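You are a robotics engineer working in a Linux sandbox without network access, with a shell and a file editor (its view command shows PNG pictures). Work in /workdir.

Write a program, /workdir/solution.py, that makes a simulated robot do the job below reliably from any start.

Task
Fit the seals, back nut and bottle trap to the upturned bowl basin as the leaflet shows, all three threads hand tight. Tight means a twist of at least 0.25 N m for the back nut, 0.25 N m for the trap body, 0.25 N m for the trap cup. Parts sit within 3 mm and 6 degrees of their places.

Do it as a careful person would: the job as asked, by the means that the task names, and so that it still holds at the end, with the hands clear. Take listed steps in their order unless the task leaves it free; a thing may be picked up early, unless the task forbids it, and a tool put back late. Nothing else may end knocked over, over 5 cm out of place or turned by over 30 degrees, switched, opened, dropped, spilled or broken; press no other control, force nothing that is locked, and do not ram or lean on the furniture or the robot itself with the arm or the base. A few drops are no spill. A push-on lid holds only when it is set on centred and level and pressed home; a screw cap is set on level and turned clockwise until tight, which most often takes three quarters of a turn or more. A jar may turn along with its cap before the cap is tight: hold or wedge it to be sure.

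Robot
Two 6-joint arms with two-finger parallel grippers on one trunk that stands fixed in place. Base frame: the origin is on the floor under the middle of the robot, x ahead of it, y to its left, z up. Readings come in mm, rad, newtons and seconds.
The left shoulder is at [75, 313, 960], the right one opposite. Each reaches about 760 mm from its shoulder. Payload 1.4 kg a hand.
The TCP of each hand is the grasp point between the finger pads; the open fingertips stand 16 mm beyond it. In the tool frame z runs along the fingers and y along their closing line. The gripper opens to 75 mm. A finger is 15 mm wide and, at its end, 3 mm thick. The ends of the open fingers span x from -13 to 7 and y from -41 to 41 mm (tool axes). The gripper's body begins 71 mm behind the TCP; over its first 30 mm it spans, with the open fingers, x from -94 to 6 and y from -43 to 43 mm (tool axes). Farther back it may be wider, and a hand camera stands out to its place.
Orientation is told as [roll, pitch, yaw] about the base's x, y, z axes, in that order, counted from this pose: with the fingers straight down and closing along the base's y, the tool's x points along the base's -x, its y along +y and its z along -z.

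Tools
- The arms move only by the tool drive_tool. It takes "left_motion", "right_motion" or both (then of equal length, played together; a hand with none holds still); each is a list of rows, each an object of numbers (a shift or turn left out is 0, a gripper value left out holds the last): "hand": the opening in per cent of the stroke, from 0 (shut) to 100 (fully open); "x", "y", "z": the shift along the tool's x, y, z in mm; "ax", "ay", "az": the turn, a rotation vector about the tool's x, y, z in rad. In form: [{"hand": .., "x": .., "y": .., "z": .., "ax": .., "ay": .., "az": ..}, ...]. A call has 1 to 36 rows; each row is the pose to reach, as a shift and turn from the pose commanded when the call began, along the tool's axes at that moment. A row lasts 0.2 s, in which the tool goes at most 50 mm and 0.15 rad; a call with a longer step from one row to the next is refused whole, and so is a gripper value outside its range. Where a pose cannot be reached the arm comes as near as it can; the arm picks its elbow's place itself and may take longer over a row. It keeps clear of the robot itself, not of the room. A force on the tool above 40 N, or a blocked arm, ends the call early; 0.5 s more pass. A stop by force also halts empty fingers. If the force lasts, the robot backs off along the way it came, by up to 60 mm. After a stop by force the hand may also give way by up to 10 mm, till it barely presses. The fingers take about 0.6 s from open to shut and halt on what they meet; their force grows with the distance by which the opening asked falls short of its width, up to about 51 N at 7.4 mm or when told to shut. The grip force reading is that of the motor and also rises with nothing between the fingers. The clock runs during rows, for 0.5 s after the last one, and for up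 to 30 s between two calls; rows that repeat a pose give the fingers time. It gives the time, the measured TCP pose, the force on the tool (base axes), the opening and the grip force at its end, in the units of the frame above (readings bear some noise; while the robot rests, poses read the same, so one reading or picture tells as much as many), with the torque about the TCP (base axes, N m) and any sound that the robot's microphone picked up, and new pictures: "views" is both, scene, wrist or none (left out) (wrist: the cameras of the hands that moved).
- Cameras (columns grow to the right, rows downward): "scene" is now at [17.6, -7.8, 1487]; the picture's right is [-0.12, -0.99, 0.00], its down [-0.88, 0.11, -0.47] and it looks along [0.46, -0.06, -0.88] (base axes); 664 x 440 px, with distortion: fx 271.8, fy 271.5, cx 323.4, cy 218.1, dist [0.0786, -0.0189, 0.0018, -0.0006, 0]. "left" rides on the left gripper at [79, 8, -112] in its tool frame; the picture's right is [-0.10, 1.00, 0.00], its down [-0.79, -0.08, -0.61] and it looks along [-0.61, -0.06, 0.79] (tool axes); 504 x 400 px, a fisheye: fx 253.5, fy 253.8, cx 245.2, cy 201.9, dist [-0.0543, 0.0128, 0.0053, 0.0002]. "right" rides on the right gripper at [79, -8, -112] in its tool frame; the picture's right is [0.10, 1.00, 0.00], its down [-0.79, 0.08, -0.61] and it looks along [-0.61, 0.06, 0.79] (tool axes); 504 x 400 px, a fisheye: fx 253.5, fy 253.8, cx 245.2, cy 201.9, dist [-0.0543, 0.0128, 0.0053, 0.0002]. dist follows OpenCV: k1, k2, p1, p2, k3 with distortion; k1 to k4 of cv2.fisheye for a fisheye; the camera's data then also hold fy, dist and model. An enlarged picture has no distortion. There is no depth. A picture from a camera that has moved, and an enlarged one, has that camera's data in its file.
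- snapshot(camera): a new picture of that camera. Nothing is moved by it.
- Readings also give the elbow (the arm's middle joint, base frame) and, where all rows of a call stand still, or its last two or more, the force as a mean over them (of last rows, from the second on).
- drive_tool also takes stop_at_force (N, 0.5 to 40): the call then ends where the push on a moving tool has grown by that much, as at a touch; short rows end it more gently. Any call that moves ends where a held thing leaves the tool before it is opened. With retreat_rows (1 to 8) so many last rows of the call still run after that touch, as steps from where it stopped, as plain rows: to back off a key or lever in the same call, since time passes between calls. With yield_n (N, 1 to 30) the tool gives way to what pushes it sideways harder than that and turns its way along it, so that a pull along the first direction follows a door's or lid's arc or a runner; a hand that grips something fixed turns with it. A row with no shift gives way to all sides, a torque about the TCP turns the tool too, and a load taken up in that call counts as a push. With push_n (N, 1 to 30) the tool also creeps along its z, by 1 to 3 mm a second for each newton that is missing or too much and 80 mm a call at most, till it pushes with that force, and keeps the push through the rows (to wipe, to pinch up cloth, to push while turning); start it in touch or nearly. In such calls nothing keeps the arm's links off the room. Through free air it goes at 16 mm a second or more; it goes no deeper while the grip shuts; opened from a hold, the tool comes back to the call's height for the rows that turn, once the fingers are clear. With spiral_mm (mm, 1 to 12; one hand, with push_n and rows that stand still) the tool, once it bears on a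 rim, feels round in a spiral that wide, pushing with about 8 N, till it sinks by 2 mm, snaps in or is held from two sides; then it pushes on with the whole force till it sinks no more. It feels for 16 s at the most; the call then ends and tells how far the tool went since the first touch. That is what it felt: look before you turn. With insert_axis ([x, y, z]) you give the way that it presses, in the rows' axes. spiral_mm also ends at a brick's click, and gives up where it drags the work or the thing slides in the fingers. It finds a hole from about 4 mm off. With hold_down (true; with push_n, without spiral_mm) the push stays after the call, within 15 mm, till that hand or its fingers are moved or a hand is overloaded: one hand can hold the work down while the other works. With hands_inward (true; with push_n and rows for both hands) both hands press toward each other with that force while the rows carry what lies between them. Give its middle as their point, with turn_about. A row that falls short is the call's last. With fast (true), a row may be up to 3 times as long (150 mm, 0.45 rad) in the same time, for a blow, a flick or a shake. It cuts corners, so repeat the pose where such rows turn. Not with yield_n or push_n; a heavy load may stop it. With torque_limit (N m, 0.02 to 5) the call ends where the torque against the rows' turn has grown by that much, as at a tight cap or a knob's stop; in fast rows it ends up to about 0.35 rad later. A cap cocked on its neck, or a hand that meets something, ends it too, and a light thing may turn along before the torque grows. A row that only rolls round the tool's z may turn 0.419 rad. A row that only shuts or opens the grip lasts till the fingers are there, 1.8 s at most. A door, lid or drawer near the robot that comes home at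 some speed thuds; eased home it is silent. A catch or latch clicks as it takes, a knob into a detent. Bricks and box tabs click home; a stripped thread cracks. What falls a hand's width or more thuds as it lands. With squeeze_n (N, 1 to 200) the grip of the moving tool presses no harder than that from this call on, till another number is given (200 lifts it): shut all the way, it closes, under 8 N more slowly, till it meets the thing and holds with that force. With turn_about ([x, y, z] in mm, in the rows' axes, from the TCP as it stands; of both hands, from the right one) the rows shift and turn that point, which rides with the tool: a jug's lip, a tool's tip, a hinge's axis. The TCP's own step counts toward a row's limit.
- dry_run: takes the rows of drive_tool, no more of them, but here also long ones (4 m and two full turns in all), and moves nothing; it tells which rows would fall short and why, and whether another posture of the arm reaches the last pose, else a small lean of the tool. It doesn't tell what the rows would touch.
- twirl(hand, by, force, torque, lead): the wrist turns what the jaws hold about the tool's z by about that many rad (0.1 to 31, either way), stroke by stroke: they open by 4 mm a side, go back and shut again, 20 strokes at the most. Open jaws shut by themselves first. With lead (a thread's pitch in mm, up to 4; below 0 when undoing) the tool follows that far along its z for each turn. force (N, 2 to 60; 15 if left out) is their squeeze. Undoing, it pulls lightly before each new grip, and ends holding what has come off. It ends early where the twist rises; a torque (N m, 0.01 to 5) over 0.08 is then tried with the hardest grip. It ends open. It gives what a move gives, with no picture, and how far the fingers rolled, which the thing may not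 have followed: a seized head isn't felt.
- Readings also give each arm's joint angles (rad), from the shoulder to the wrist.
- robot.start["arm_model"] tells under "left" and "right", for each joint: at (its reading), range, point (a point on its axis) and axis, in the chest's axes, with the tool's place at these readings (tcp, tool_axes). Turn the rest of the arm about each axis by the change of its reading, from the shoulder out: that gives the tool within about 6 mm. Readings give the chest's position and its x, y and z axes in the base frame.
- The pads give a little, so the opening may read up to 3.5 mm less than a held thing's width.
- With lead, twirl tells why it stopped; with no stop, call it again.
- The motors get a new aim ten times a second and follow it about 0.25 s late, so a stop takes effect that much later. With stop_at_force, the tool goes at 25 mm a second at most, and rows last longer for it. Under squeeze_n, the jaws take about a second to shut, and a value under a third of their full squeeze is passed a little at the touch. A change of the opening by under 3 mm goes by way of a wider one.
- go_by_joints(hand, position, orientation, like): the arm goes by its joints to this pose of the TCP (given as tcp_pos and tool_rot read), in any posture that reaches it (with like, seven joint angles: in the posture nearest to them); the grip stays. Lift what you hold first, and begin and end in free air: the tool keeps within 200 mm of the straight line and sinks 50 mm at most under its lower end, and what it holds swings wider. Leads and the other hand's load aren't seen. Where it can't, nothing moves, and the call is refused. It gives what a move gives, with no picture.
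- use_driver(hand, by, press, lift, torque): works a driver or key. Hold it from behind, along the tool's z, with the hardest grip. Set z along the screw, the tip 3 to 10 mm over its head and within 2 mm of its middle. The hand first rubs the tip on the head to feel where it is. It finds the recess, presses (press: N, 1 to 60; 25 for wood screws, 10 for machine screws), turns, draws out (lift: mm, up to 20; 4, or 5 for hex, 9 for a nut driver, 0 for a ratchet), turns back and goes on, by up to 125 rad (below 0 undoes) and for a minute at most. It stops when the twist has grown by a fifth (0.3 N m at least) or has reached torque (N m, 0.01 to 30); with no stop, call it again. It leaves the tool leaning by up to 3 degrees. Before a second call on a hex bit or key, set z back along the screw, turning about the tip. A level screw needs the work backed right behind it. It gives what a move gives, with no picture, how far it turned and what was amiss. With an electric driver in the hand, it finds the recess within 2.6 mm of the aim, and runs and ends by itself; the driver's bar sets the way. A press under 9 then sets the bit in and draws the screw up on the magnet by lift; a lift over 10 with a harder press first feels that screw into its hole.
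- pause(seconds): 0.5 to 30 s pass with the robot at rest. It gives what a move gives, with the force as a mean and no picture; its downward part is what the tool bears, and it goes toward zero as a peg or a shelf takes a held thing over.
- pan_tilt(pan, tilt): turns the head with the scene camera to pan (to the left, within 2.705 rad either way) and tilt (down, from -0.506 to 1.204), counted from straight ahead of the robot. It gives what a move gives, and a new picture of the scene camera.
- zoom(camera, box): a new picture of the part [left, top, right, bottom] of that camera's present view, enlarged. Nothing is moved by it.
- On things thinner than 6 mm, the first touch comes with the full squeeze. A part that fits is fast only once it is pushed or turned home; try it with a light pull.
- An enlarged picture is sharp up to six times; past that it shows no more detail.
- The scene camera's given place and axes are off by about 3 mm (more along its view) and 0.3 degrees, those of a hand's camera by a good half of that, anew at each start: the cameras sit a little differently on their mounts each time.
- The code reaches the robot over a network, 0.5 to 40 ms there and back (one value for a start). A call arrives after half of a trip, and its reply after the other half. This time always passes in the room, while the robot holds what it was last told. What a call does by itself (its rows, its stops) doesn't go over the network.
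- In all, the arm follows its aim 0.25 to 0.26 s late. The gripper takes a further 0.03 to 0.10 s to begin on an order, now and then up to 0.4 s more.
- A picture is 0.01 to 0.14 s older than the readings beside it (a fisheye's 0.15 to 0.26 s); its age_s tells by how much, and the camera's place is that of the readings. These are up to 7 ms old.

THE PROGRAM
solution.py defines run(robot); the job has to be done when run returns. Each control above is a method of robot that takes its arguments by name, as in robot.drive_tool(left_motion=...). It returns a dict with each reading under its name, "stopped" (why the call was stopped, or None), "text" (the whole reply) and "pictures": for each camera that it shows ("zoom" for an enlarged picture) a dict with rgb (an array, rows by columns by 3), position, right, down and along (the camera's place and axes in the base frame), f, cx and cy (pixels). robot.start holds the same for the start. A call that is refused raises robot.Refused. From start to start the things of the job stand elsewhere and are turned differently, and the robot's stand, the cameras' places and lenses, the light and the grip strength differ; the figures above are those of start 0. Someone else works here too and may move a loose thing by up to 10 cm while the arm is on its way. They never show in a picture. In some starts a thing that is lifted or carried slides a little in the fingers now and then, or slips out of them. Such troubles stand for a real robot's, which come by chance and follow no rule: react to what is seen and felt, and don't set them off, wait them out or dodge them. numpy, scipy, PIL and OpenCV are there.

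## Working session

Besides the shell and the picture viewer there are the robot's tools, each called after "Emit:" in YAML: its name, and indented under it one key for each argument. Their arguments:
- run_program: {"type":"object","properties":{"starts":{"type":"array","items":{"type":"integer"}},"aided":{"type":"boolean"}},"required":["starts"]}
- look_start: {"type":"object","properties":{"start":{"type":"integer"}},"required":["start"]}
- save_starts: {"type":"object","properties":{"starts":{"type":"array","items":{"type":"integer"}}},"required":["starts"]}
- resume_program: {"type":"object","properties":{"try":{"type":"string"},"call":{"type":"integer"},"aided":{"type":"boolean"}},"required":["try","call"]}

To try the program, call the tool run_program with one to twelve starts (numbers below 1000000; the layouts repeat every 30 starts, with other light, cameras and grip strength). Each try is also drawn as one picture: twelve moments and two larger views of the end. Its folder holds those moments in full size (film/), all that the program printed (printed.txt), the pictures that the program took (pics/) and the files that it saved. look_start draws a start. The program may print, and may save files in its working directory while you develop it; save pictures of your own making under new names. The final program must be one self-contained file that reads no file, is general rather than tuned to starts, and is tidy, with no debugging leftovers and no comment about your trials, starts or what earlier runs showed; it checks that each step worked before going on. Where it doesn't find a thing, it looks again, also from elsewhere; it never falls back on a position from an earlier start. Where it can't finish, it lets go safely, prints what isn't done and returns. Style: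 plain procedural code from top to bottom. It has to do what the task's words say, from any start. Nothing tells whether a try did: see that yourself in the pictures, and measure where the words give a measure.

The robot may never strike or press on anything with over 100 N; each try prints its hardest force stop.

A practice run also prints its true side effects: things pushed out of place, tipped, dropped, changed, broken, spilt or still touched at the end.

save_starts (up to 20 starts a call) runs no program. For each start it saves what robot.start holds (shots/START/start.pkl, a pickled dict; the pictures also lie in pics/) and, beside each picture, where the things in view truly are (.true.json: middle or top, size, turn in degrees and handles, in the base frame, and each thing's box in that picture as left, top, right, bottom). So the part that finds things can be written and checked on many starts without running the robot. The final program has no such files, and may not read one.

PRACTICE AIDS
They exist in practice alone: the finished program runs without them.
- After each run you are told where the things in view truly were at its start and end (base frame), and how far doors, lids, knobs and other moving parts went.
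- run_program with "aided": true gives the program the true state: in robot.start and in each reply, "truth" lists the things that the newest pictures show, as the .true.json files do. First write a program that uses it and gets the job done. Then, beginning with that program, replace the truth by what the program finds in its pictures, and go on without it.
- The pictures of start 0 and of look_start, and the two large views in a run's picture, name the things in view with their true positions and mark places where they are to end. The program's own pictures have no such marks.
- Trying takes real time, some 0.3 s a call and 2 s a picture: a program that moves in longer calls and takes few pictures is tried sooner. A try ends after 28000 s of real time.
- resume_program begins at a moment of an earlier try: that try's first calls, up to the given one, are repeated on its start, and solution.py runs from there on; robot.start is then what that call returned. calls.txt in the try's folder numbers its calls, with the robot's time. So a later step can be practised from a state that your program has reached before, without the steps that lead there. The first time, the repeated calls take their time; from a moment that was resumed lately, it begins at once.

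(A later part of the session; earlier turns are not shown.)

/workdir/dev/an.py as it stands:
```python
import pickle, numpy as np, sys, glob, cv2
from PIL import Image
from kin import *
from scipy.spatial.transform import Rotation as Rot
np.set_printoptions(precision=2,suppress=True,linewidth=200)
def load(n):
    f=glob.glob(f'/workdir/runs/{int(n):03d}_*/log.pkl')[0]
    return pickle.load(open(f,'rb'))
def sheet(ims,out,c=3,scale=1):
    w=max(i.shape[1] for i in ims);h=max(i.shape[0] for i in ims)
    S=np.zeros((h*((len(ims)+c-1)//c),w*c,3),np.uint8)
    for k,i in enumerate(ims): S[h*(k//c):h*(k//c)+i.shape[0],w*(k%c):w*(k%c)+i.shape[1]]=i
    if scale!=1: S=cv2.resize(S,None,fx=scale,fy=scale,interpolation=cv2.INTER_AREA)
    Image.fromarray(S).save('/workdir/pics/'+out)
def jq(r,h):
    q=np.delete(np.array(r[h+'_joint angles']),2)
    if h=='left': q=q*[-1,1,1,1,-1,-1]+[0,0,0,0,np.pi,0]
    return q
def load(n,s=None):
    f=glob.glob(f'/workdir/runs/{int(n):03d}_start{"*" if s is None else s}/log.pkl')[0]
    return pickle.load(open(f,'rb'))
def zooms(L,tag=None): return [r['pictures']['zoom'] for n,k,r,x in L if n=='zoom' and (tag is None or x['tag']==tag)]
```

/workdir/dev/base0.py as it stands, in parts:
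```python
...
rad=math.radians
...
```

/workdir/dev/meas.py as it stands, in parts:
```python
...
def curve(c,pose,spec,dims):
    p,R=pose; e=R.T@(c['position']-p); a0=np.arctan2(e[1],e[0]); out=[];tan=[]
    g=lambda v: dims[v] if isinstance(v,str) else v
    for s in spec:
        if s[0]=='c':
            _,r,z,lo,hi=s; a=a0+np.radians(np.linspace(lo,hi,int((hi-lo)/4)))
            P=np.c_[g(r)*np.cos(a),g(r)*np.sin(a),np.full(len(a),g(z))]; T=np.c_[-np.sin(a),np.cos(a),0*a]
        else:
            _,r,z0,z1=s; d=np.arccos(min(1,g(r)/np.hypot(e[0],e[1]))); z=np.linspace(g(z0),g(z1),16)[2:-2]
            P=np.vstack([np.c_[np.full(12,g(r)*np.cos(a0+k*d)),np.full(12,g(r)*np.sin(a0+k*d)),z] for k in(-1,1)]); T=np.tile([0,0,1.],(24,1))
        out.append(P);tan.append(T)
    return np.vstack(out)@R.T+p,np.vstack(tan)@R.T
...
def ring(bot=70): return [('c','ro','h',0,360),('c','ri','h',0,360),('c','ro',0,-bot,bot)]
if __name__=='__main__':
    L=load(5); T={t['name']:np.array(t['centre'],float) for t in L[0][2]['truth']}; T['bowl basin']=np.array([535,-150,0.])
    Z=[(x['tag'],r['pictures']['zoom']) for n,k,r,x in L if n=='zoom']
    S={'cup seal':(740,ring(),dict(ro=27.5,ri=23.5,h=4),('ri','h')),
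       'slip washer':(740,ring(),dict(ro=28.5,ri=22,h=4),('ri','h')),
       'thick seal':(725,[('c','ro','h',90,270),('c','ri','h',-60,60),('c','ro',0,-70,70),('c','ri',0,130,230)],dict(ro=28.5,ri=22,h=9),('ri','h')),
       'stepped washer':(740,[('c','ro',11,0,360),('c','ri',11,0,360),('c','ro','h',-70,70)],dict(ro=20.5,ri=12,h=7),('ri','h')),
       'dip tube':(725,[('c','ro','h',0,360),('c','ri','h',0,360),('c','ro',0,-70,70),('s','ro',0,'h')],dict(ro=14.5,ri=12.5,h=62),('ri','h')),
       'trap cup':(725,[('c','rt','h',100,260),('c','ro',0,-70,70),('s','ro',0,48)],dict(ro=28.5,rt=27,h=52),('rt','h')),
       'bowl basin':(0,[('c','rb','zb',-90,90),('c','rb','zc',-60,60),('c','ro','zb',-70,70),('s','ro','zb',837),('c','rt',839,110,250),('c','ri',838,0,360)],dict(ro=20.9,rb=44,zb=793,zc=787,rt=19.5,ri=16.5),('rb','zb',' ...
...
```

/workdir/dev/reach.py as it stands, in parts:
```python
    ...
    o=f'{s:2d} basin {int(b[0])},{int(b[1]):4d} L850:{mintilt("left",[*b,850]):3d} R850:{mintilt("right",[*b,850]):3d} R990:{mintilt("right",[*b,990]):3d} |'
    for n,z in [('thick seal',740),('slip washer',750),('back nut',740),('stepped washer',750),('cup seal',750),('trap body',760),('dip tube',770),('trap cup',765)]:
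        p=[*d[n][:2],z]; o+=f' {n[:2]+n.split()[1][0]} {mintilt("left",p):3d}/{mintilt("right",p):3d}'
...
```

View /workdir/pics/a.png

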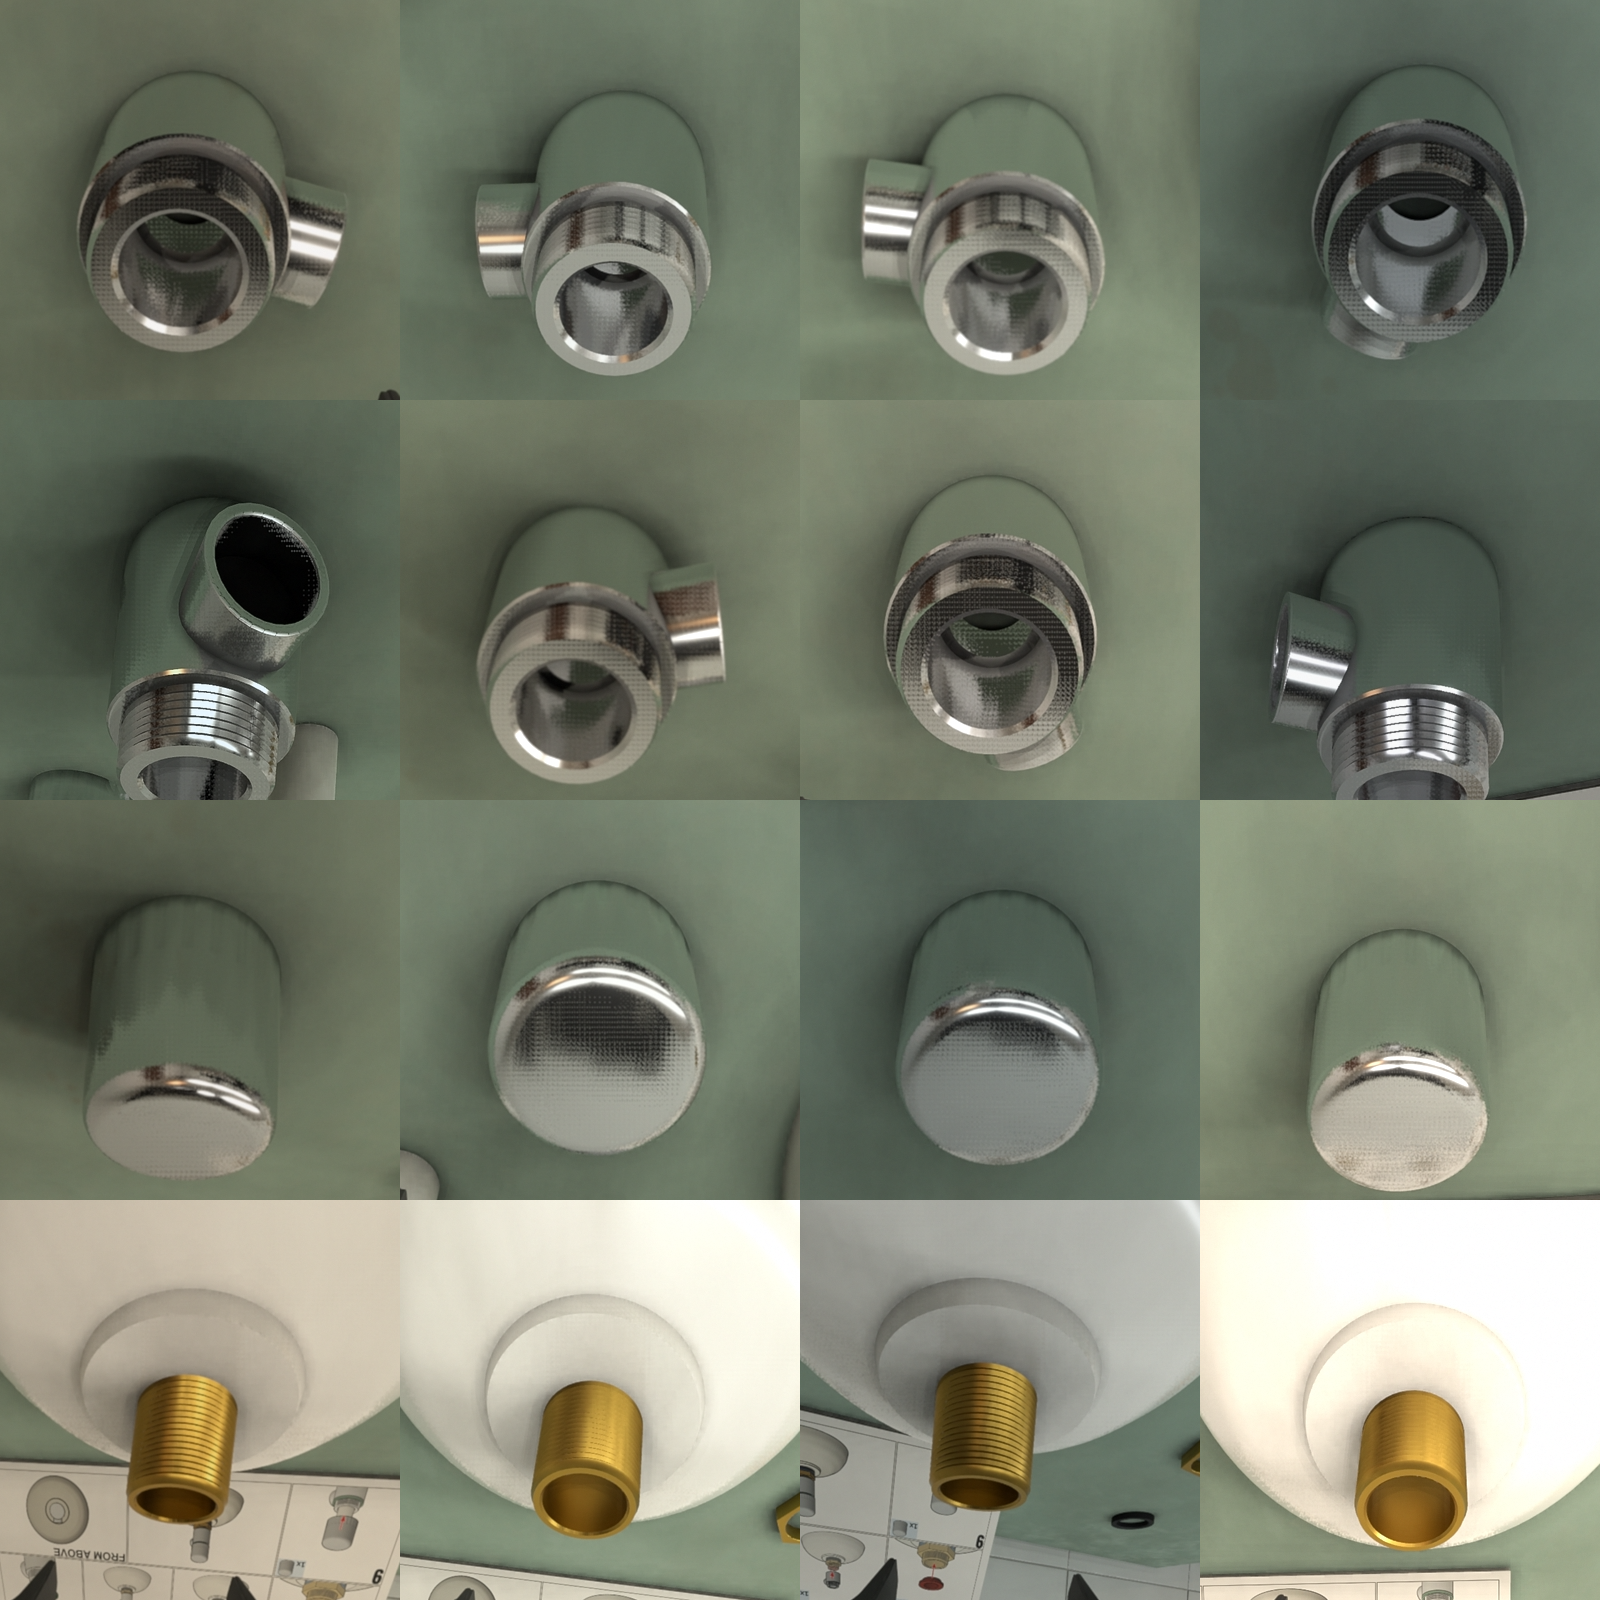

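```bash
cd /workdir/dev; cat > p1_geom.py <<'EOF'
"""Fit the seals, back nut and bottle trap to the waste of an upturned basin.

Lengths are in mm and angles in rad. A pose is a 4x4 matrix; the origin of a part is the
middle of its underside as it is fitted, and its z runs up its axis.
"""
import math

import cv2
import numpy as np
from scipy.spatial.transform import Rotation

DEG = math.pi / 180
UP = np.array([0.0, 0.0, 1.0])


# ---------------------------------------------------------------- poses

def turn(x=0.0, y=0.0, z=0.0):
    return cv2.Rodrigues(np.array([x, y, z], float))[0]


def turn_vector(rotation):
    return Rotation.from_matrix(rotation).as_rotvec()


def frame(position=(0, 0, 0), rotation=np.eye(3)):
    pose = np.eye(4)
    pose[:3, :3], pose[:3, 3] = rotation, position
    return pose


def inverse(pose):
    return frame(-pose[:3, :3].T @ pose[:3, 3], pose[:3, :3].T)


def apply(pose, points):
    return np.asarray(points, float) @ pose[:3, :3].T + pose[:3, 3]


def nudged(pose, step):
    """The pose shifted by step[:3] and turned about its own origin by step[3:], in base axes."""
    return frame(pose[:3, 3] + step[:3], turn(*step[3:]) @ pose[:3, :3])


def raised(pose, height):
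    return frame((0, 0, height)) @ pose


def gap(start, end):
    """The step that nudges start to end."""
    return np.r_[end[:3, 3] - start[:3, 3], turn_vector(end[:3, :3] @ start[:3, :3].T)]


def length(vectors):
    return np.linalg.norm(vectors, axis=-1)


def unit(vectors):
    return vectors / (length(vectors)[..., None] + 1e-9)


def lean(pose):
    return math.acos(min(1.0, max(-1.0, pose[2, 2])))


def heading(pose):
    """The bearing of a pose about the vertical, taken from its y axis."""
    return math.atan2(-pose[0, 1], pose[1, 1])


def wrapped(angle, period=2 * math.pi):
    return (angle + period / 2) % period - period / 2


EOF
cat > p3_vision.py <<'EOF'
# ---------------------------------------------------------------- seeing a known shape

def camera_pose(picture):
    axes = np.array([picture["right"], picture["down"], picture["along"]], float).T
    return frame(picture["position"], Rotation.from_matrix(axes).as_matrix())


def project(picture, points):
    """Pixels of points; the small distortion of a wide picture is left out."""
    local = apply(inverse(camera_pose(picture)), points)
    across = length(local[..., :2])[..., None] + 1e-9
    if picture.get("model") == "fisheye":
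        spread = np.arctan2(across, local[..., 2:]) / across
    else:
        spread = 1 / np.maximum(local[..., 2:], 1.0)
    return local[..., :2] * spread * picture["f"] + [picture["cx"], picture["cy"]]


def in_solid(shape, local):
    """Whether points, given in a shape's own axes, lie in its material."""
    if "opening" in shape:
        x, y, z = local[..., 0], abs(local[..., 1]) - shape["opening"] / 2, local[..., 2]
        back = np.interp(z, FINGER[:, 0], FINGER[:, 1])
        thick = np.interp(z, FINGER[:, 0], FINGER[:, 2])
        finger = (z < 18) & (x < 9.5) & (x > back - 3) & (y > -2) & (y < thick + 2.5)
        return finger | ((z < -58) & (x < 8) & (y < 30))
    section = shape["section"]
    row = np.clip((local[..., 2] * 5 + 2).astype(int), 0, section.shape[0] - 1)
    column = np.minimum((np.hypot(local[..., 0], local[..., 1]) * 5).astype(int), section.shape[1] - 1)
    inside = section[row, column]
    if shape["flats"]:
        for angle in (0, 60 * DEG, 120 * DEG):
            reach = abs(local[..., 0] * math.cos(angle) + local[..., 1] * math.sin(angle))
            inside = inside & (reach < shape["flats"] - 0.3)
    return inside


def blocked(things, points, directions):
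    """Whether the ray from each point runs into one of the things (pairs of shape and pose)."""
    steps = np.r_[np.arange(0.8, 30, 1.2), np.arange(30, 130, 3.0)]
    rays = points[:, None] + directions[:, None] * steps[:, None]
    hit = np.zeros(len(points), bool)
    for shape, pose in things:
        hit |= in_solid(shape, apply(inverse(pose), rays)).any(1)
    return hit


def shape_edges(shape, eye):
    """Points on the edges of a shape seen from eye: place, tangent, outward side, weight.

    The outward side is zero on a crease, where both faces are turned to the eye.
    """
    points, tangents, first, second, weights = shape["creases"]
    sight = eye - points
    first_seen, second_seen = (first * sight).sum(1) > 0, (second * sight).sum(1) > 0
    outward = (first + second) * (first_seen != second_seen)[:, None]
    seen = first_seen | second_seen
    rows = [np.c_[points, tangents, outward, weights][seen]]
    r, z, normal_r, normal_z, weight = shape["flanks"].T
    cosine = (r * normal_r - normal_z * (eye[2] - z)) / (normal_r * math.hypot(eye[0], eye[1]) + 1e-9)
    for side in (-1, 1):
        angle = math.atan2(eye[1], eye[0]) + side * np.arccos(np.clip(cosine, -1, 1))
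        points = np.c_[r * np.cos(angle), r * np.sin(angle), z]
        normals = np.c_[normal_r * np.cos(angle), normal_r * np.sin(angle), normal_z]
        rows.append(np.c_[points, unit(np.cross(normals, eye - points)), normals, weight][abs(cosine) < 1])
    return np.vstack(rows)


def contour(picture, group, pose, blockers=()):
    """The visible edges of a rigid group (pairs of shape and placing), in the group's axes.

    Where a coloured shape stands against another colour, its edge carries that tint.
    """
    eye = np.array(picture["position"], float)
    things = [(shape, pose @ placing) for shape, placing in group] + list(blockers)
    height, width = picture["rgb"].shape[:2]
    rows = []
    for shape, placing in group:
        place = pose @ placing
        edges = shape_edges(shape, apply(inverse(place), eye))
        points = apply(place, edges[:, :3])
        pixels = project(picture, points)
        keep = ((pixels > 4) & (pixels < [width - 5, height - 5])).all(1)
        keep[keep] = ~blocked(things, points[keep], unit(eye - points[keep]))
        edges, points = edges[keep], points[keep]
        alike = [thing for thing in things if thing[0]["tint"] == shape["tint"]]
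        tinted = edges[:, 6:9].any(1) & ~blocked(alike, points, unit(points - eye))
        weights = edges[:, 9] * np.where(tinted | (shape["tint"] == "plain"), 1.0, 0.4)
        tint = np.where(tinted, list(TINTS).index(shape["tint"]), 0)
        axes = placing[:3, :3].T
        rows.append(np.c_[apply(placing, edges[:, :3]), edges[:, 3:6] @ axes, edges[:, 6:9] @ axes, weights, tint])
    return np.vstack(rows)


def edge_pixels(picture, edges, pose):
    """Pixels of the edges and their normals in the picture, pointing out of the shape."""
    points = apply(pose, edges[:, :3])
    tangents, outward = edges[:, 3:6] @ pose[:3, :3].T, edges[:, 6:9] @ pose[:3, :3].T
    across = unit(np.cross(tangents, points - picture["position"]))
    across *= np.where((across * outward).sum(1) < 0, -1, 1)[:, None]
    pixels, ahead, aside = project(picture, np.array([points, points + 0.1 * tangents, points + 0.1 * across]))
    normals = unit((ahead - pixels)[:, ::-1] * [1, -1])
    return pixels, normals * np.where((normals * (aside - pixels)).sum(1) < 0, -1, 1)[:, None]


def edge_fields(rgb, blur, tints):
    """For each tint, a field whose product with an edge's key is near 1 on such an edge."""
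    colour = np.log(cv2.GaussianBlur(rgb.astype(np.float32), (0, 0), blur) + 15)
    slope = np.stack([cv2.Sobel(colour, -1, 1, 0), cv2.Sobel(colour, -1, 0, 1)], -1) * np.float32(blur / 3.2)
    fields = np.zeros((len(TINTS),) + rgb.shape[:2] + (2,), np.float32)
    for index, mix in enumerate(TINTS.values()):
        if index in tints and index:
            rise = np.einsum("yxcd,c->yxd", slope, np.float32(mix))
            fields[index] = -rise / np.sqrt((rise ** 2).sum(2, keepdims=True) + 0.07 ** 2)
        elif index in tints:
            boosted = 2.5 * slope - 1.5 * slope.mean(2, keepdims=True)
            gx, gy = boosted[..., 0], boosted[..., 1]
            power = (gx ** 2 + gy ** 2).mean(2) + 0.05 ** 2
            fields[0] = np.stack([(gx ** 2 - gy ** 2).mean(2), 2 * (gx * gy).mean(2)], -1) / power[..., None]
    return fields


def edge_keys(edges, normals):
    x, y = normals[..., 0], normals[..., 1]
    doubled = np.stack([x * x - y * y, 2 * x * y], -1)
    return np.where(edges[:, 10:] > 0, normals, doubled) * edges[:, 9:10] / edges[:, 9].sum()


def search(picture, edges, pose, spread, slant, spin):
    """The likeliest poses on a grid of shifts, distances, leans and spins around a guess."""
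    camera = camera_pose(picture)
    middle = apply(pose, edges[:, :3].mean(0))
    sight = middle - camera[:3, 3]
    per_mm = picture["f"] / (sight @ camera[:3, 2])
    shrink = min(1.0, 1.25 / per_mm)
    small = cv2.resize(picture["rgb"], None, fx=shrink, fy=shrink, interpolation=cv2.INTER_AREA)
    reach = int(spread * per_mm * shrink) + 1
    edges = edges[::len(edges) // 160 + 1]
    fields = edge_fields(small, 1.0, set(edges[:, 10]))
    fields = np.pad(fields, ((0, 0), (reach, reach), (reach, reach), (0, 0)))
    windows = np.lib.stride_tricks.sliding_window_view(fields, (2 * reach + 1,) * 2, axis=(1, 2))
    shifts = np.arange(-reach, reach + 1)
    remoteness = (shifts[:, None] ** 2 + shifts ** 2) / reach ** 2
    count = round(spread / (0.03 * length(sight)))
    leans = [(0, 0)]
    if slant > 1.5 * DEG:
        for size in np.linspace(0, slant, int(slant / (4 * DEG)) + 2)[1:]:
            around = np.linspace(0, 2 * math.pi, 7 + 6 * int(size / (5 * DEG)))[:-1]
            leans += [(size * math.cos(a), size * math.sin(a)) for a in around]
    found = []
    for depth in np.linspace(-spread, spread, 2 * count + 1) if count else [0]:
        for lean_x, lean_y in leans:
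            for angle in np.arange(-(spin // (7.5 * DEG)), spin // (7.5 * DEG) + 1) * 7.5 * DEG:
                rotation = turn(lean_x, lean_y) @ pose[:3, :3] @ turn(z=angle)
                trial = frame(middle + depth * unit(sight) - rotation @ edges[:, :3].mean(0), rotation)
                pixels, normals = edge_pixels(picture, edges, trial)
                u, v = np.clip((pixels + 0.5) * shrink, 0, np.array(small.shape[1::-1]) - 1).astype(int).T
                keys = edge_keys(edges, normals).astype(np.float32)
                scores = np.tensordot(keys, windows[edges[:, 10].astype(int), v, u], 2) - 0.03 * remoteness
                row, column = np.unravel_index(scores.argmax(), scores.shape)
                scale = (1 + depth / length(sight)) / (per_mm * shrink)
                trial[:3, 3] += camera[:3, :2] @ [shifts[column], shifts[row]] * scale
                found.append((scores.max(), trial))
    found.sort(key=lambda entry: -entry[0])
    best = []
    for _, trial in found:
        if len(best) < 3 and all(length(gap(trial, other) * [1, 1, 1, 50, 50, 50]) > 4.5 for other in best):
            best.append(trial)
    return best


def measure_edges(smooth, edges, pixels, normals, window):
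    """How far along its normal each edge lies in the picture, and how clear it is (0 to 1)."""
    offsets = np.arange(-window - 1.5, window + 1.6, 0.5)
    along = normals[:, ::-1] * [1, -1]
    profile = 0
    for aside in (-1.5, 0, 1.5):
        spots = ((pixels + aside * along)[:, None] + normals[:, None] * offsets[:, None]).astype(np.float32)
        profile = profile + cv2.remap(smooth, spots, None, cv2.INTER_CUBIC, borderMode=cv2.BORDER_REPLICATE) / 3
    profile = np.maximum(profile, 0) + 15
    change = (profile[:, 4:] - profile[:, :-4]) / profile.mean((1, 2))[:, None, None]
    offsets = offsets[2:-2]
    strength = length(2 * change - change.mean(2, keepdims=True))
    mixes = np.array(list(TINTS.values()), float)[edges[:, 10].astype(int)]
    fall = np.einsum("noc,nc->no", np.log(profile[:, :-4] / profile[:, 4:]), mixes)
    clarity = np.where(edges[:, 10:] > 0, np.clip(fall / (abs(fall) + 0.05), 0, 1), strength / (strength + 0.05))
    peak = (strength[:, 1:-1] >= strength[:, :-2]) & (strength[:, 1:-1] > strength[:, 2:])
    merit = peak * (clarity ** 2)[:, 1:-1] * np.exp(-0.7 * (offsets[1:-1] / window) ** 2)
    rows, best = np.arange(len(edges)), merit.argmax(1) + 1
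    before, top, after = strength[rows, best - 1], strength[rows, best], strength[rows, best + 1]
    fine = np.clip(0.25 * (after - before) / (2 * top - before - after + 1e-9), -0.25, 0.25)
    return offsets[best] + fine, clarity[rows, best] * (merit.max(1) > 0)


def refine(picture, group, pose, guess, doubt, blockers):
    """Pull a pose onto the picture's edges; doubt is how far each of its six terms may leave guess."""
    smooth = cv2.GaussianBlur(picture["rgb"].astype(np.float32), (0, 0), 0.8)
    per_mm = picture["f"] / length(pose[:3, 3] - picture["position"])
    deltas = np.diag([0.1, 0.1, 0.1, 0.002, 0.002, 0.002])
    for stage, window in enumerate((1.6, 1.2, 1.0, 0.8, 0.6, 0.5, 0.4)):
        window = max(1.5, window * per_mm)
        if stage in (0, 3):
            edges = contour(picture, group, pose, blockers)
        if len(edges) < 25:
            return pose, 0.0, np.zeros((6, 6))
        pixels, normals = edge_pixels(picture, edges, pose)
        offsets, clarity = measure_edges(smooth, edges, pixels, normals, window)
        moved = project(picture, np.array([apply(nudged(pose, delta), edges[:, :3]) for delta in deltas]))
        slopes = ((moved - pixels) * normals).sum(2).T / deltas.diagonal()
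        step = np.zeros(6)
        for _ in range(4):
            misses = offsets - slopes @ step
            weights = edges[:, 9] * clarity / (1 + (misses / (0.3 * window)) ** 2)
            firmness = slopes.T @ (slopes * weights[:, None]) / 4
            pull = slopes.T @ (weights * offsets) / 4 + gap(pose, guess) / doubt ** 2
            step = np.linalg.solve(firmness + np.diag(doubt ** -2), pull)
        pose = nudged(pose, step)
    hits = np.minimum(1, clarity / 0.6) / (1 + (misses / max(0.8, 0.25 * per_mm)) ** 4)
    return pose, np.average(hits, weights=edges[:, 9]), firmness


def locate(picture, group, guess, spread, slant, blockers=(), spin=0.0):
    """Find a group within spread (mm), slant and spin (rad) of a guess.

    Gives its pose, the share of its edges that the picture bears out, and the firmness
    (inverse covariance) of the pose.
    """
    edges = contour(picture, group, guess, blockers)
    if len(edges) < 25:
        return guess, 0.0, np.zeros((6, 6))
    doubt = np.array([spread, spread, spread, slant, slant, max(spin, 0.02)])
    trials = search(picture, edges, guess, spread, slant, spin)
    return max((refine(picture, group, trial, guess, doubt, blockers) for trial in trials), key=lambda fit: fit[1])


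EOF
cat > p2_shapes.py <<'EOF'
# ---------------------------------------------------------------- shapes

# Mixes of log red, green and blue that are higher on a part than on whatever lies behind it.
TINTS = {"plain": (0, 0, 0), "black": (-0.3, -0.3, -0.3), "blue": (-1, 0, 1), "red": (1, -1, 0),
         "green": (-1, 1, 0), "brass": (0.5, 0.5, -1), "white": (0.6, -0.2, 0.3)}

# A finger from root to tip: tool z, tool x of its sloping back, thickness.
FINGER = np.array([(-62, -60, 27), (-10, -18, 7), (16, -6, 3)], float)


def lathe(tint, outline, flats=0.0):
    """A turned shape from its half section, listed anticlockwise.

    Each corner is (radius, height, weight of its circle, weight of the flank that follows).
    With flats, the outside is cut to a hexagon of that half width.
    """
    outline = np.array(outline, float)
    corners = outline[:, :2]
    runs = np.roll(corners, -1, 0) - corners
    normals = unit(runs[:, ::-1] * [1, -1])
    creases, flanks = [], [np.zeros((0, 5))]
    for index, (r, z, circle, flank) in enumerate(outline):
        if circle:
            angles = np.linspace(0, 2 * math.pi, int(min(r, 45) * 3), endpoint=False)
            out = np.c_[np.cos(angles), np.sin(angles), 0 * angles]
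            faces = [out * normal[0] + UP * normal[1] for normal in normals[[index - 1, index]]]
            creases.append(np.c_[out * r + UP * z, np.cross(UP, out), faces[0], faces[1], 0 * angles + circle])
        if flank:
            count = max(1, round(length(runs[index]) / 2))
            spots = corners[index] + runs[index] * (np.arange(count)[:, None] + 0.5) / count
            flanks.append(np.c_[spots, np.tile([*normals[index], flank], (count, 1))])
    height = corners[:, 1].max()
    for angle in np.arange(6 if flats else 0) * 60 * DEG:
        out, along = turn(z=angle)[:, 0], turn(z=angle)[:, 1]
        for share in np.linspace(-0.5, 0.5, 13):
            for z, face in ((0, -UP), (height, UP)):
                creases.append([np.r_[(out + along * share) * flats + UP * z, along, out, face, 1]])
        for z in np.linspace(0, height, 7)[1:-1]:
            corner = (out + along * 0.566) * flats + UP * z
            creases.append([np.r_[corner, UP, out, turn(z=angle + 60 * DEG)[:, 0], 1]])
    section = np.zeros((int(height * 5) + 6, int(corners[:, 0].max() * 5) + 4), np.uint8)
    cv2.fillPoly(section, [np.round(corners * 5 + [0, 2]).astype(np.int32)], 1)
    section = cv2.erode(section, np.ones((5, 5), np.uint8)) > 0
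    creases = np.vstack(creases)
    return {"tint": tint, "flats": flats, "height": height, "radius": corners[:, 0].max(), "section": section,
            "creases": np.split(creases[:, :12], 4, axis=1) + [creases[:, 12]], "flanks": np.vstack(flanks)}


def ring(tint, inner, outer, height):
    return lathe(tint, [(inner, 0, 1, 0), (outer, 0, 1, 1), (outer, height, 1, 0), (inner, height, 1, 0)])


EOF
cat > dims.py <<'EOF'
exec(open('p1_geom.py').read()); exec(open('p2_shapes.py').read()); exec(open('p3_vision.py').read())
from an import load,zooms,sheet
import sys,time
np.set_printoptions(precision=2,suppress=True,linewidth=200)
I4=np.eye(4)
def dome(d):
    return [(118*math.cos(a)**(2/d['n']),d['z0']+(d['H']-d['z0'])*math.sin(a)**(2/d['n']),0,0.5) for a in np.linspace(0,1.2,22)]
MK={
'slip washer':(dict(ri=22.2,h=4),lambda d:[(ring('blue',d['ri'],28.5,d['h']),I4)],740),
'cup seal':(dict(ri=23.5,h=4),lambda d:[(ring('green',d['ri'],27.5,d['h']),I4)],740),
'thick seal':(dict(ri=22.2,h=9,c=1.),lambda d:[(lathe('black',[(d['ri'],0,1,0),(28.5,0,1,1),(28.5,d['h'],1,0),(d['ri']+d['c'],d['h'],0,0),(d['ri'],d['h']-d['c'],1,0)]),I4)],725),
'stepped washer':(dict(ri=12,zf=7,rs=15.5),lambda d:[(lathe('red',[(d['ri'],0,1,0),(d['rs'],0,1,1),(d['rs'],d['zf'],0,0),(20.5,d['zf'],1,1),(20.5,11,1,0),(d['ri'],11,1,0)]),I4)],740),
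'back nut':(dict(ri=21.2,h=12),lambda d:[(lathe('brass',[(d['ri'],0,1,0),(29.4,0,0,0),(29.4,d['h'],0,0),(d['ri'],d['h'],1,0)],25.5),I4)],725),
'dip tube':(dict(ri=12,h=62),lambda d:[(ring('plain',d['ri'],14.5,d['h']),I4)],725),
'trap cup':(dict(f=5,h=53,rb=28.5),lambda d:[(lathe('plain',[(24,0,0,0),(d['rb'],0,1,1),(d['rb'],20,0,1)]+[(28.5-d['f']+d['f']*math.cos(a),d['h']-d['f']+d['f']*math.sin(a),1,0) for a in np.radians([15,45,75])]+[(0,d['h'],0,0),(0,50,0,0),(24,50,0,0)]),I4)],725),
'trap body':(dict(zs=50,rt=22.5,rb=15.2,c=1.6,ct=0.8,h=66),lambda d:[(lathe('plain',[(21,0,0,0),(27.5,0,1,1),(27.5,d['zs']-.5,1,0),(d['rt'],d['zs'],0,1),(d['rt'],d['h']-d['ct'],0,0),(d['rt']-d['ct'],d['h'],1,0),(d['rb']+d['c'],d['h'],1,0),(d['rb'],d['h']-d['c'],1,0),(d['rb'],20,0,0),(21,20,0,0)]),I4)],725),
'bowl basin':(dict(ro=20.9,ri=16.4,c=1.2,ci=1.,h=40.5,rb=43.5,n=2.6,H=65,z0=0),lambda d:[(lathe('brass',[(d['ri'],0,0,0),(d['ro'],0,1,1),(d['ro'],d['h']-d['c'],0.5,0),(d['ro']-d['c'],d['h'],1,0),(d['ri']+d['ci'],d['h'],0,0),(d['ri'],d['h']-d['ci'],1,0)]),frame((0,0,-d['h']))),
   (lathe('plain',[(0,0,0,0),(d['rb'],0,0,0),(d['rb'],9,1,0),(0,9,0,0)]),frame((0,0,-d['h']-9))),
   (lathe('white',[(0,0,0,0)]+dome(d)+[(0,d['H'],0,0)]),frame((0,0,-114)))],839)}
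def draw(pic,group,pose,blockers=(),im=None,s=1):
    e=contour(pic,group,pose,blockers); u,n=edge_pixels(pic,e,pose)
    if im is None: im=cv2.resize(pic['rgb'],None,fx=s,fy=s,interpolation=cv2.INTER_CUBIC)
    for p,t in zip(u,e[:,10]): cv2.circle(im,tuple(int(round(v)) for v in (p+.5)*s-.5),1,(255,0,255) if t else (0,255,255),-1)
    return im
def data(name):
    out=[]
    for s in [0,3,7,17,18,20,23,29]:
        L=load(7,s); T={}
        for n,k,r,x in L:
            for t in r.get('truth',[]): T[t['name']]=t
        for n,k,r,x in L:
            if n=='zoom' and x['tag']==name and k['camera']!='scene': out.append((s,r['pictures']['zoom'],T[name],k['camera']))
    return out
if __name__=='__main__':
  ims=[]
  for name in sys.argv[1:]:
    d,mk,z=MK[name]; DD=data(name)
    if name=='bowl basin': DD=DD[::8]
    fits=[]; t0=time.time()
    for s,pic,t,h in DD:
        g=frame([*t['centre'][:2],z]); p,q,F=locate(pic,mk(d),g,22,6*DEG,spin=30*DEG if name=='back nut' else 0); fits.append([pic,g,p,q])
    print(name,'time',round((time.time()-t0)/len(DD),2),'q',np.array([f[3] for f in fits]))
    keys=list(d)
    for it in range(5):
        # joint linear step on the dimensions with the poses eliminated
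        A=np.zeros((len(keys),)*2); b=np.zeros(len(keys)); G=mk(d); 
        G2=[mk({**d,k:d[k]+(0.05 if k!='n' else 0.005)}) for k in keys]
        for f in fits:
            pic,g,p,q=f; p,q,F=refine(pic,G,p,g,np.array([20,20,20,.1,.1,.5]),()); f[2:]=p,q
            if q<0.45: continue
            e=contour(pic,G,p); u,n=edge_pixels(pic,e,p)
            off,cl=measure_edges(cv2.GaussianBlur(pic['rgb'].astype(np.float32),(0,0),.8),e,u,n,4 if it<3 else 2)
            J=[((project(pic,apply(nudged(p,dl),e[:,:3]))-u)*n).sum(1)/dl.max() for dl in np.eye(6)*.002]
            for k,g2 in zip(keys,G2):
                e2=contour(pic,g2,p); u2,n2=edge_pixels(pic,e2,p); j=((e2[None,:,:3]-e[:,None,:3])**2).sum(2).argmin(1)
                v=((u2[j]-u)*n).sum(1)/(0.05 if k!='n' else 0.005); v[length(e2[j,:3]-e[:,:3])>1.5]=0; v[abs(v)>(8 if k!='n' else 100)]=0; J.append(v)
            J=np.array(J).T; w=cl*e[:,9]/(1+(off/1.5)**2); H=J.T@(J*w[:,None])+np.eye(J.shape[1])*1e-3; r=J.T@(w*off)
            X=np.linalg.solve(H[:6,:6],np.c_[H[:6,6:],r[:6]]); A+=H[6:,6:]-H[6:,:6]@X[:,:-1]; b+=r[6:]-H[6:,:6]@X[:,-1]
        st=np.linalg.solve(A+np.eye(len(keys))*30,b); d={k:round(float(d[k]+v),2) for k,v in zip(keys,st)}
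    print('  ',d,'q',np.array([f[3] for f in fits]))
    o=np.argsort([f[3] for f in fits])
    for i in (o[0],o[len(o)//2]): ims.append(draw(fits[i][0],mk(d),fits[i][2])[52:452,52:452])
  sheet(ims,'a.png',4)
EOF
python3 dims.py 'slip washer' 'cup seal' 'thick seal' 'stepped washer' 'back nut' 'dip tube' 'trap cup' 'trap body' 'bowl basin'
```

```text
slip washer time 0.66 q [0.79 0.7  0.85 0.79 0.69 0.82 0.72 0.11]
   {'ri': 21.75, 'h': 3.76} q [0.83 0.81 0.84 0.84 0.81 0.83 0.83 0.1 ]
cup seal time 0.71 q [0.73 0.6  0.63 0.62 0.61 0.61 0.76 0.69]
   {'ri': 23.49, 'h': 3.2} q [0.88 0.81 0.82 0.84 0.83 0.81 0.89 0.87]
thick seal time 0.81 q [0.69 0.67 0.8  0.7  0.75 0.68 0.69]
   {'ri': 21.39, 'h': 8.28, 'c': 1.02} q [0.82 0.8  0.81 0.82 0.77 0.9  0.78]
stepped washer time 0.89 q [0.87 0.94 0.91 0.9  0.9  0.95 0.84 0.91]
   {'ri': 12.06, 'zf': 6.97, 'rs': 15.94} q [0.87 0.92 0.9  0.88 0.93 0.91 0.84 0.93]
back nut time 5.54 q [0.68 0.68 0.77 0.63 0.64 0.67 0.67 0.63]
   {'ri': 21.39, 'h': 11.34} q [0.92 0.86 0.91 0.96 0.95 0.91 0.95 0.95]
dip tube time 0.64 q [0.76 0.78 0.76 0.83 0.81 0.82 0.8  0.75]
   {'ri': 12.09, 'h': 61.8} q [0.77 0.8  0.76 0.54 0.8  0.46 0.8  0.81]
trap cup time 0.94 q [0.5  0.47 0.51 0.48 0.47 0.48 0.51 0.45]
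   {'f': 4.87, 'h': 52.11, 'rb': 29.01} q [0.53 0.48 0.56 0.52 0.52 0.53 0.56 0.57]
trap body time 0.93 q [0.8  0.7  0.71 0.71 0.34 0.56 0.8  0.83 0.79 0.48 0.69 0.64 0.77 0.7  0.51 0.47]
   {'zs': 49.81, 'rt': 22.99, 'rb': 15.13, 'c': 1.54, 'ct': 1.4, 'h': 66.15} q [0.87 0.76 0.73 0.78 0.4  0.75 0.85 0.89 0.84 0.55 0.75 0.7  0.85 0.76 0.5  0.54]Traceback (most recent call last):
  File "/workdir/dev/dims.py", line 41, in <module>
    g=frame([*t['centre'][:2],z]); p,q,F=locate(pic,mk(d),g,22,6*DEG,spin=30*DEG if name=='back nut' else 0); fits.append([pic,g,p,q])
                                                    ~~^^^
  File "/workdir/dev/dims.py", line 19, in <lambda>
    (lathe('white',[(0,0,0,0)]+dome(d)+[(0,d['H'],0,0)]),frame((0,0,-114)))],839)}
     ~~~~~^^^^^^^^^^^^^^^^^^^^^^^^^^^^^^^^^^^^^^^^^^^^^^
  File "<string>", line 44, in lathe
    return _nx.concatenate(arrs, 0, dtype=dtype, casting=casting)
           ~~~~~~~~~~~~~~~^^^^^^^^^^^^^^^^^^^^^^^^^^^^^^^^^^^^^^^
ValueError: need at least one array to concatenate
```

View /workdir/pics/a.png

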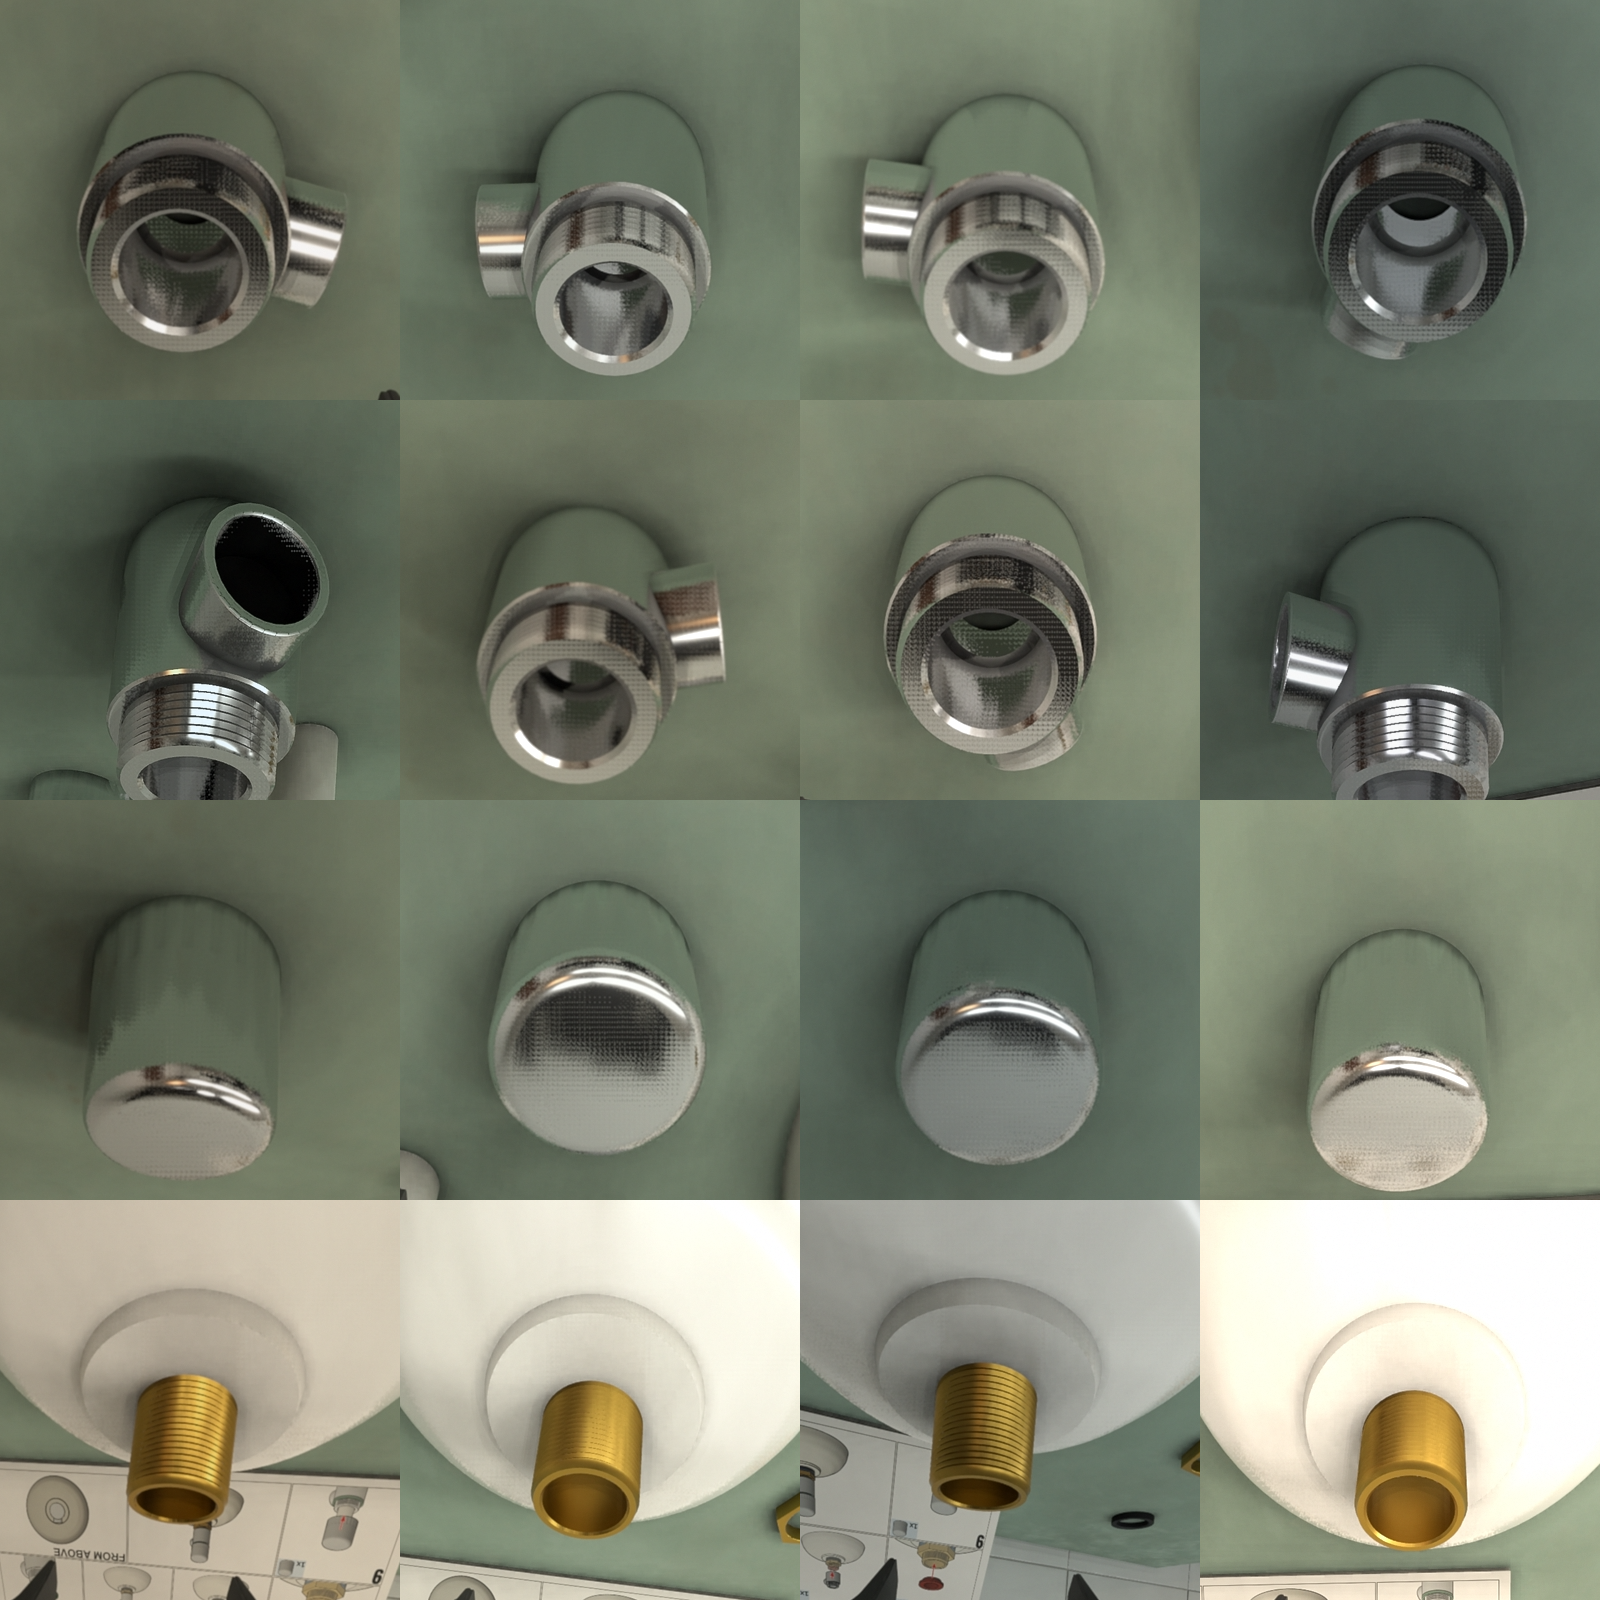

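```bash
cd /workdir/dev; rm ../pics/a.png; sed -i 's/creases, flanks = \[\], \[np.zeros((0, 5))\]/creases, flanks = [np.zeros((0, 13))], [np.zeros((0, 5))]/' p2_shapes.py; sed -i "s/zs=50,rt=22.5,rb=15.2,c=1.6,ct=0.8/zs=50,rt=23,rb=15.1,c=1.5,ct=1.4/; s/dict(ri=22.2,h=9,c=1.)/dict(ri=21.4,h=8.5,c=1.)/" dims.py; python3 dims.py 'thick seal' 'trap cup' 'trap body' 'bowl basin'
```

```text
thick seal time 0.91 q [0.83 0.8  0.8  0.83 0.77 0.87 0.79]
   {'ri': 21.39, 'h': 8.23, 'c': 1.0} q [0.81 0.8  0.81 0.82 0.77 0.9  0.78]
trap cup time 1.05 q [0.5  0.47 0.51 0.48 0.47 0.48 0.51 0.45]
   {'f': 4.87, 'h': 52.11, 'rb': 29.01} q [0.53 0.48 0.56 0.52 0.52 0.53 0.56 0.57]
trap body time 0.85 q [0.86 0.88 0.82 0.76 0.46 0.58 0.79 0.88 0.82 0.49 0.67 0.72 0.81 0.86 0.52 0.47]
   {'zs': 49.75, 'rt': 22.97, 'rb': 15.14, 'c': 1.53, 'ct': 1.38, 'h': 66.21} q [0.87 0.78 0.81 0.8  0.69 0.74 0.73 0.9  0.87 0.49 0.69 0.74 0.85 0.89 0.55 0.5 ]
bowl basin time 0.97 q [0.74 0.8  0.66 0.77 0.78 0.72 0.8  0.8  0.73 0.86 0.72 0.62 0.52 0.7  0.76 0.81 0.79 0.74 0.84 0.75 0.43 0.82]
   {'ro': 21.55, 'ri': 16.91, 'c': 1.22, 'ci': 1.06, 'h': 41.07, 'rb': 44.85, 'n': 2.59, 'H': 65.67, 'z0': -0.29} q [0.68 0.79 0.68 0.74 0.81 0.68 0.78 0.79 0.71 0.8  0.68 0.77 0.81 0.71 0.69 0.81 0.71 0.73 0.79 0.75 0.41 0.81]
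```

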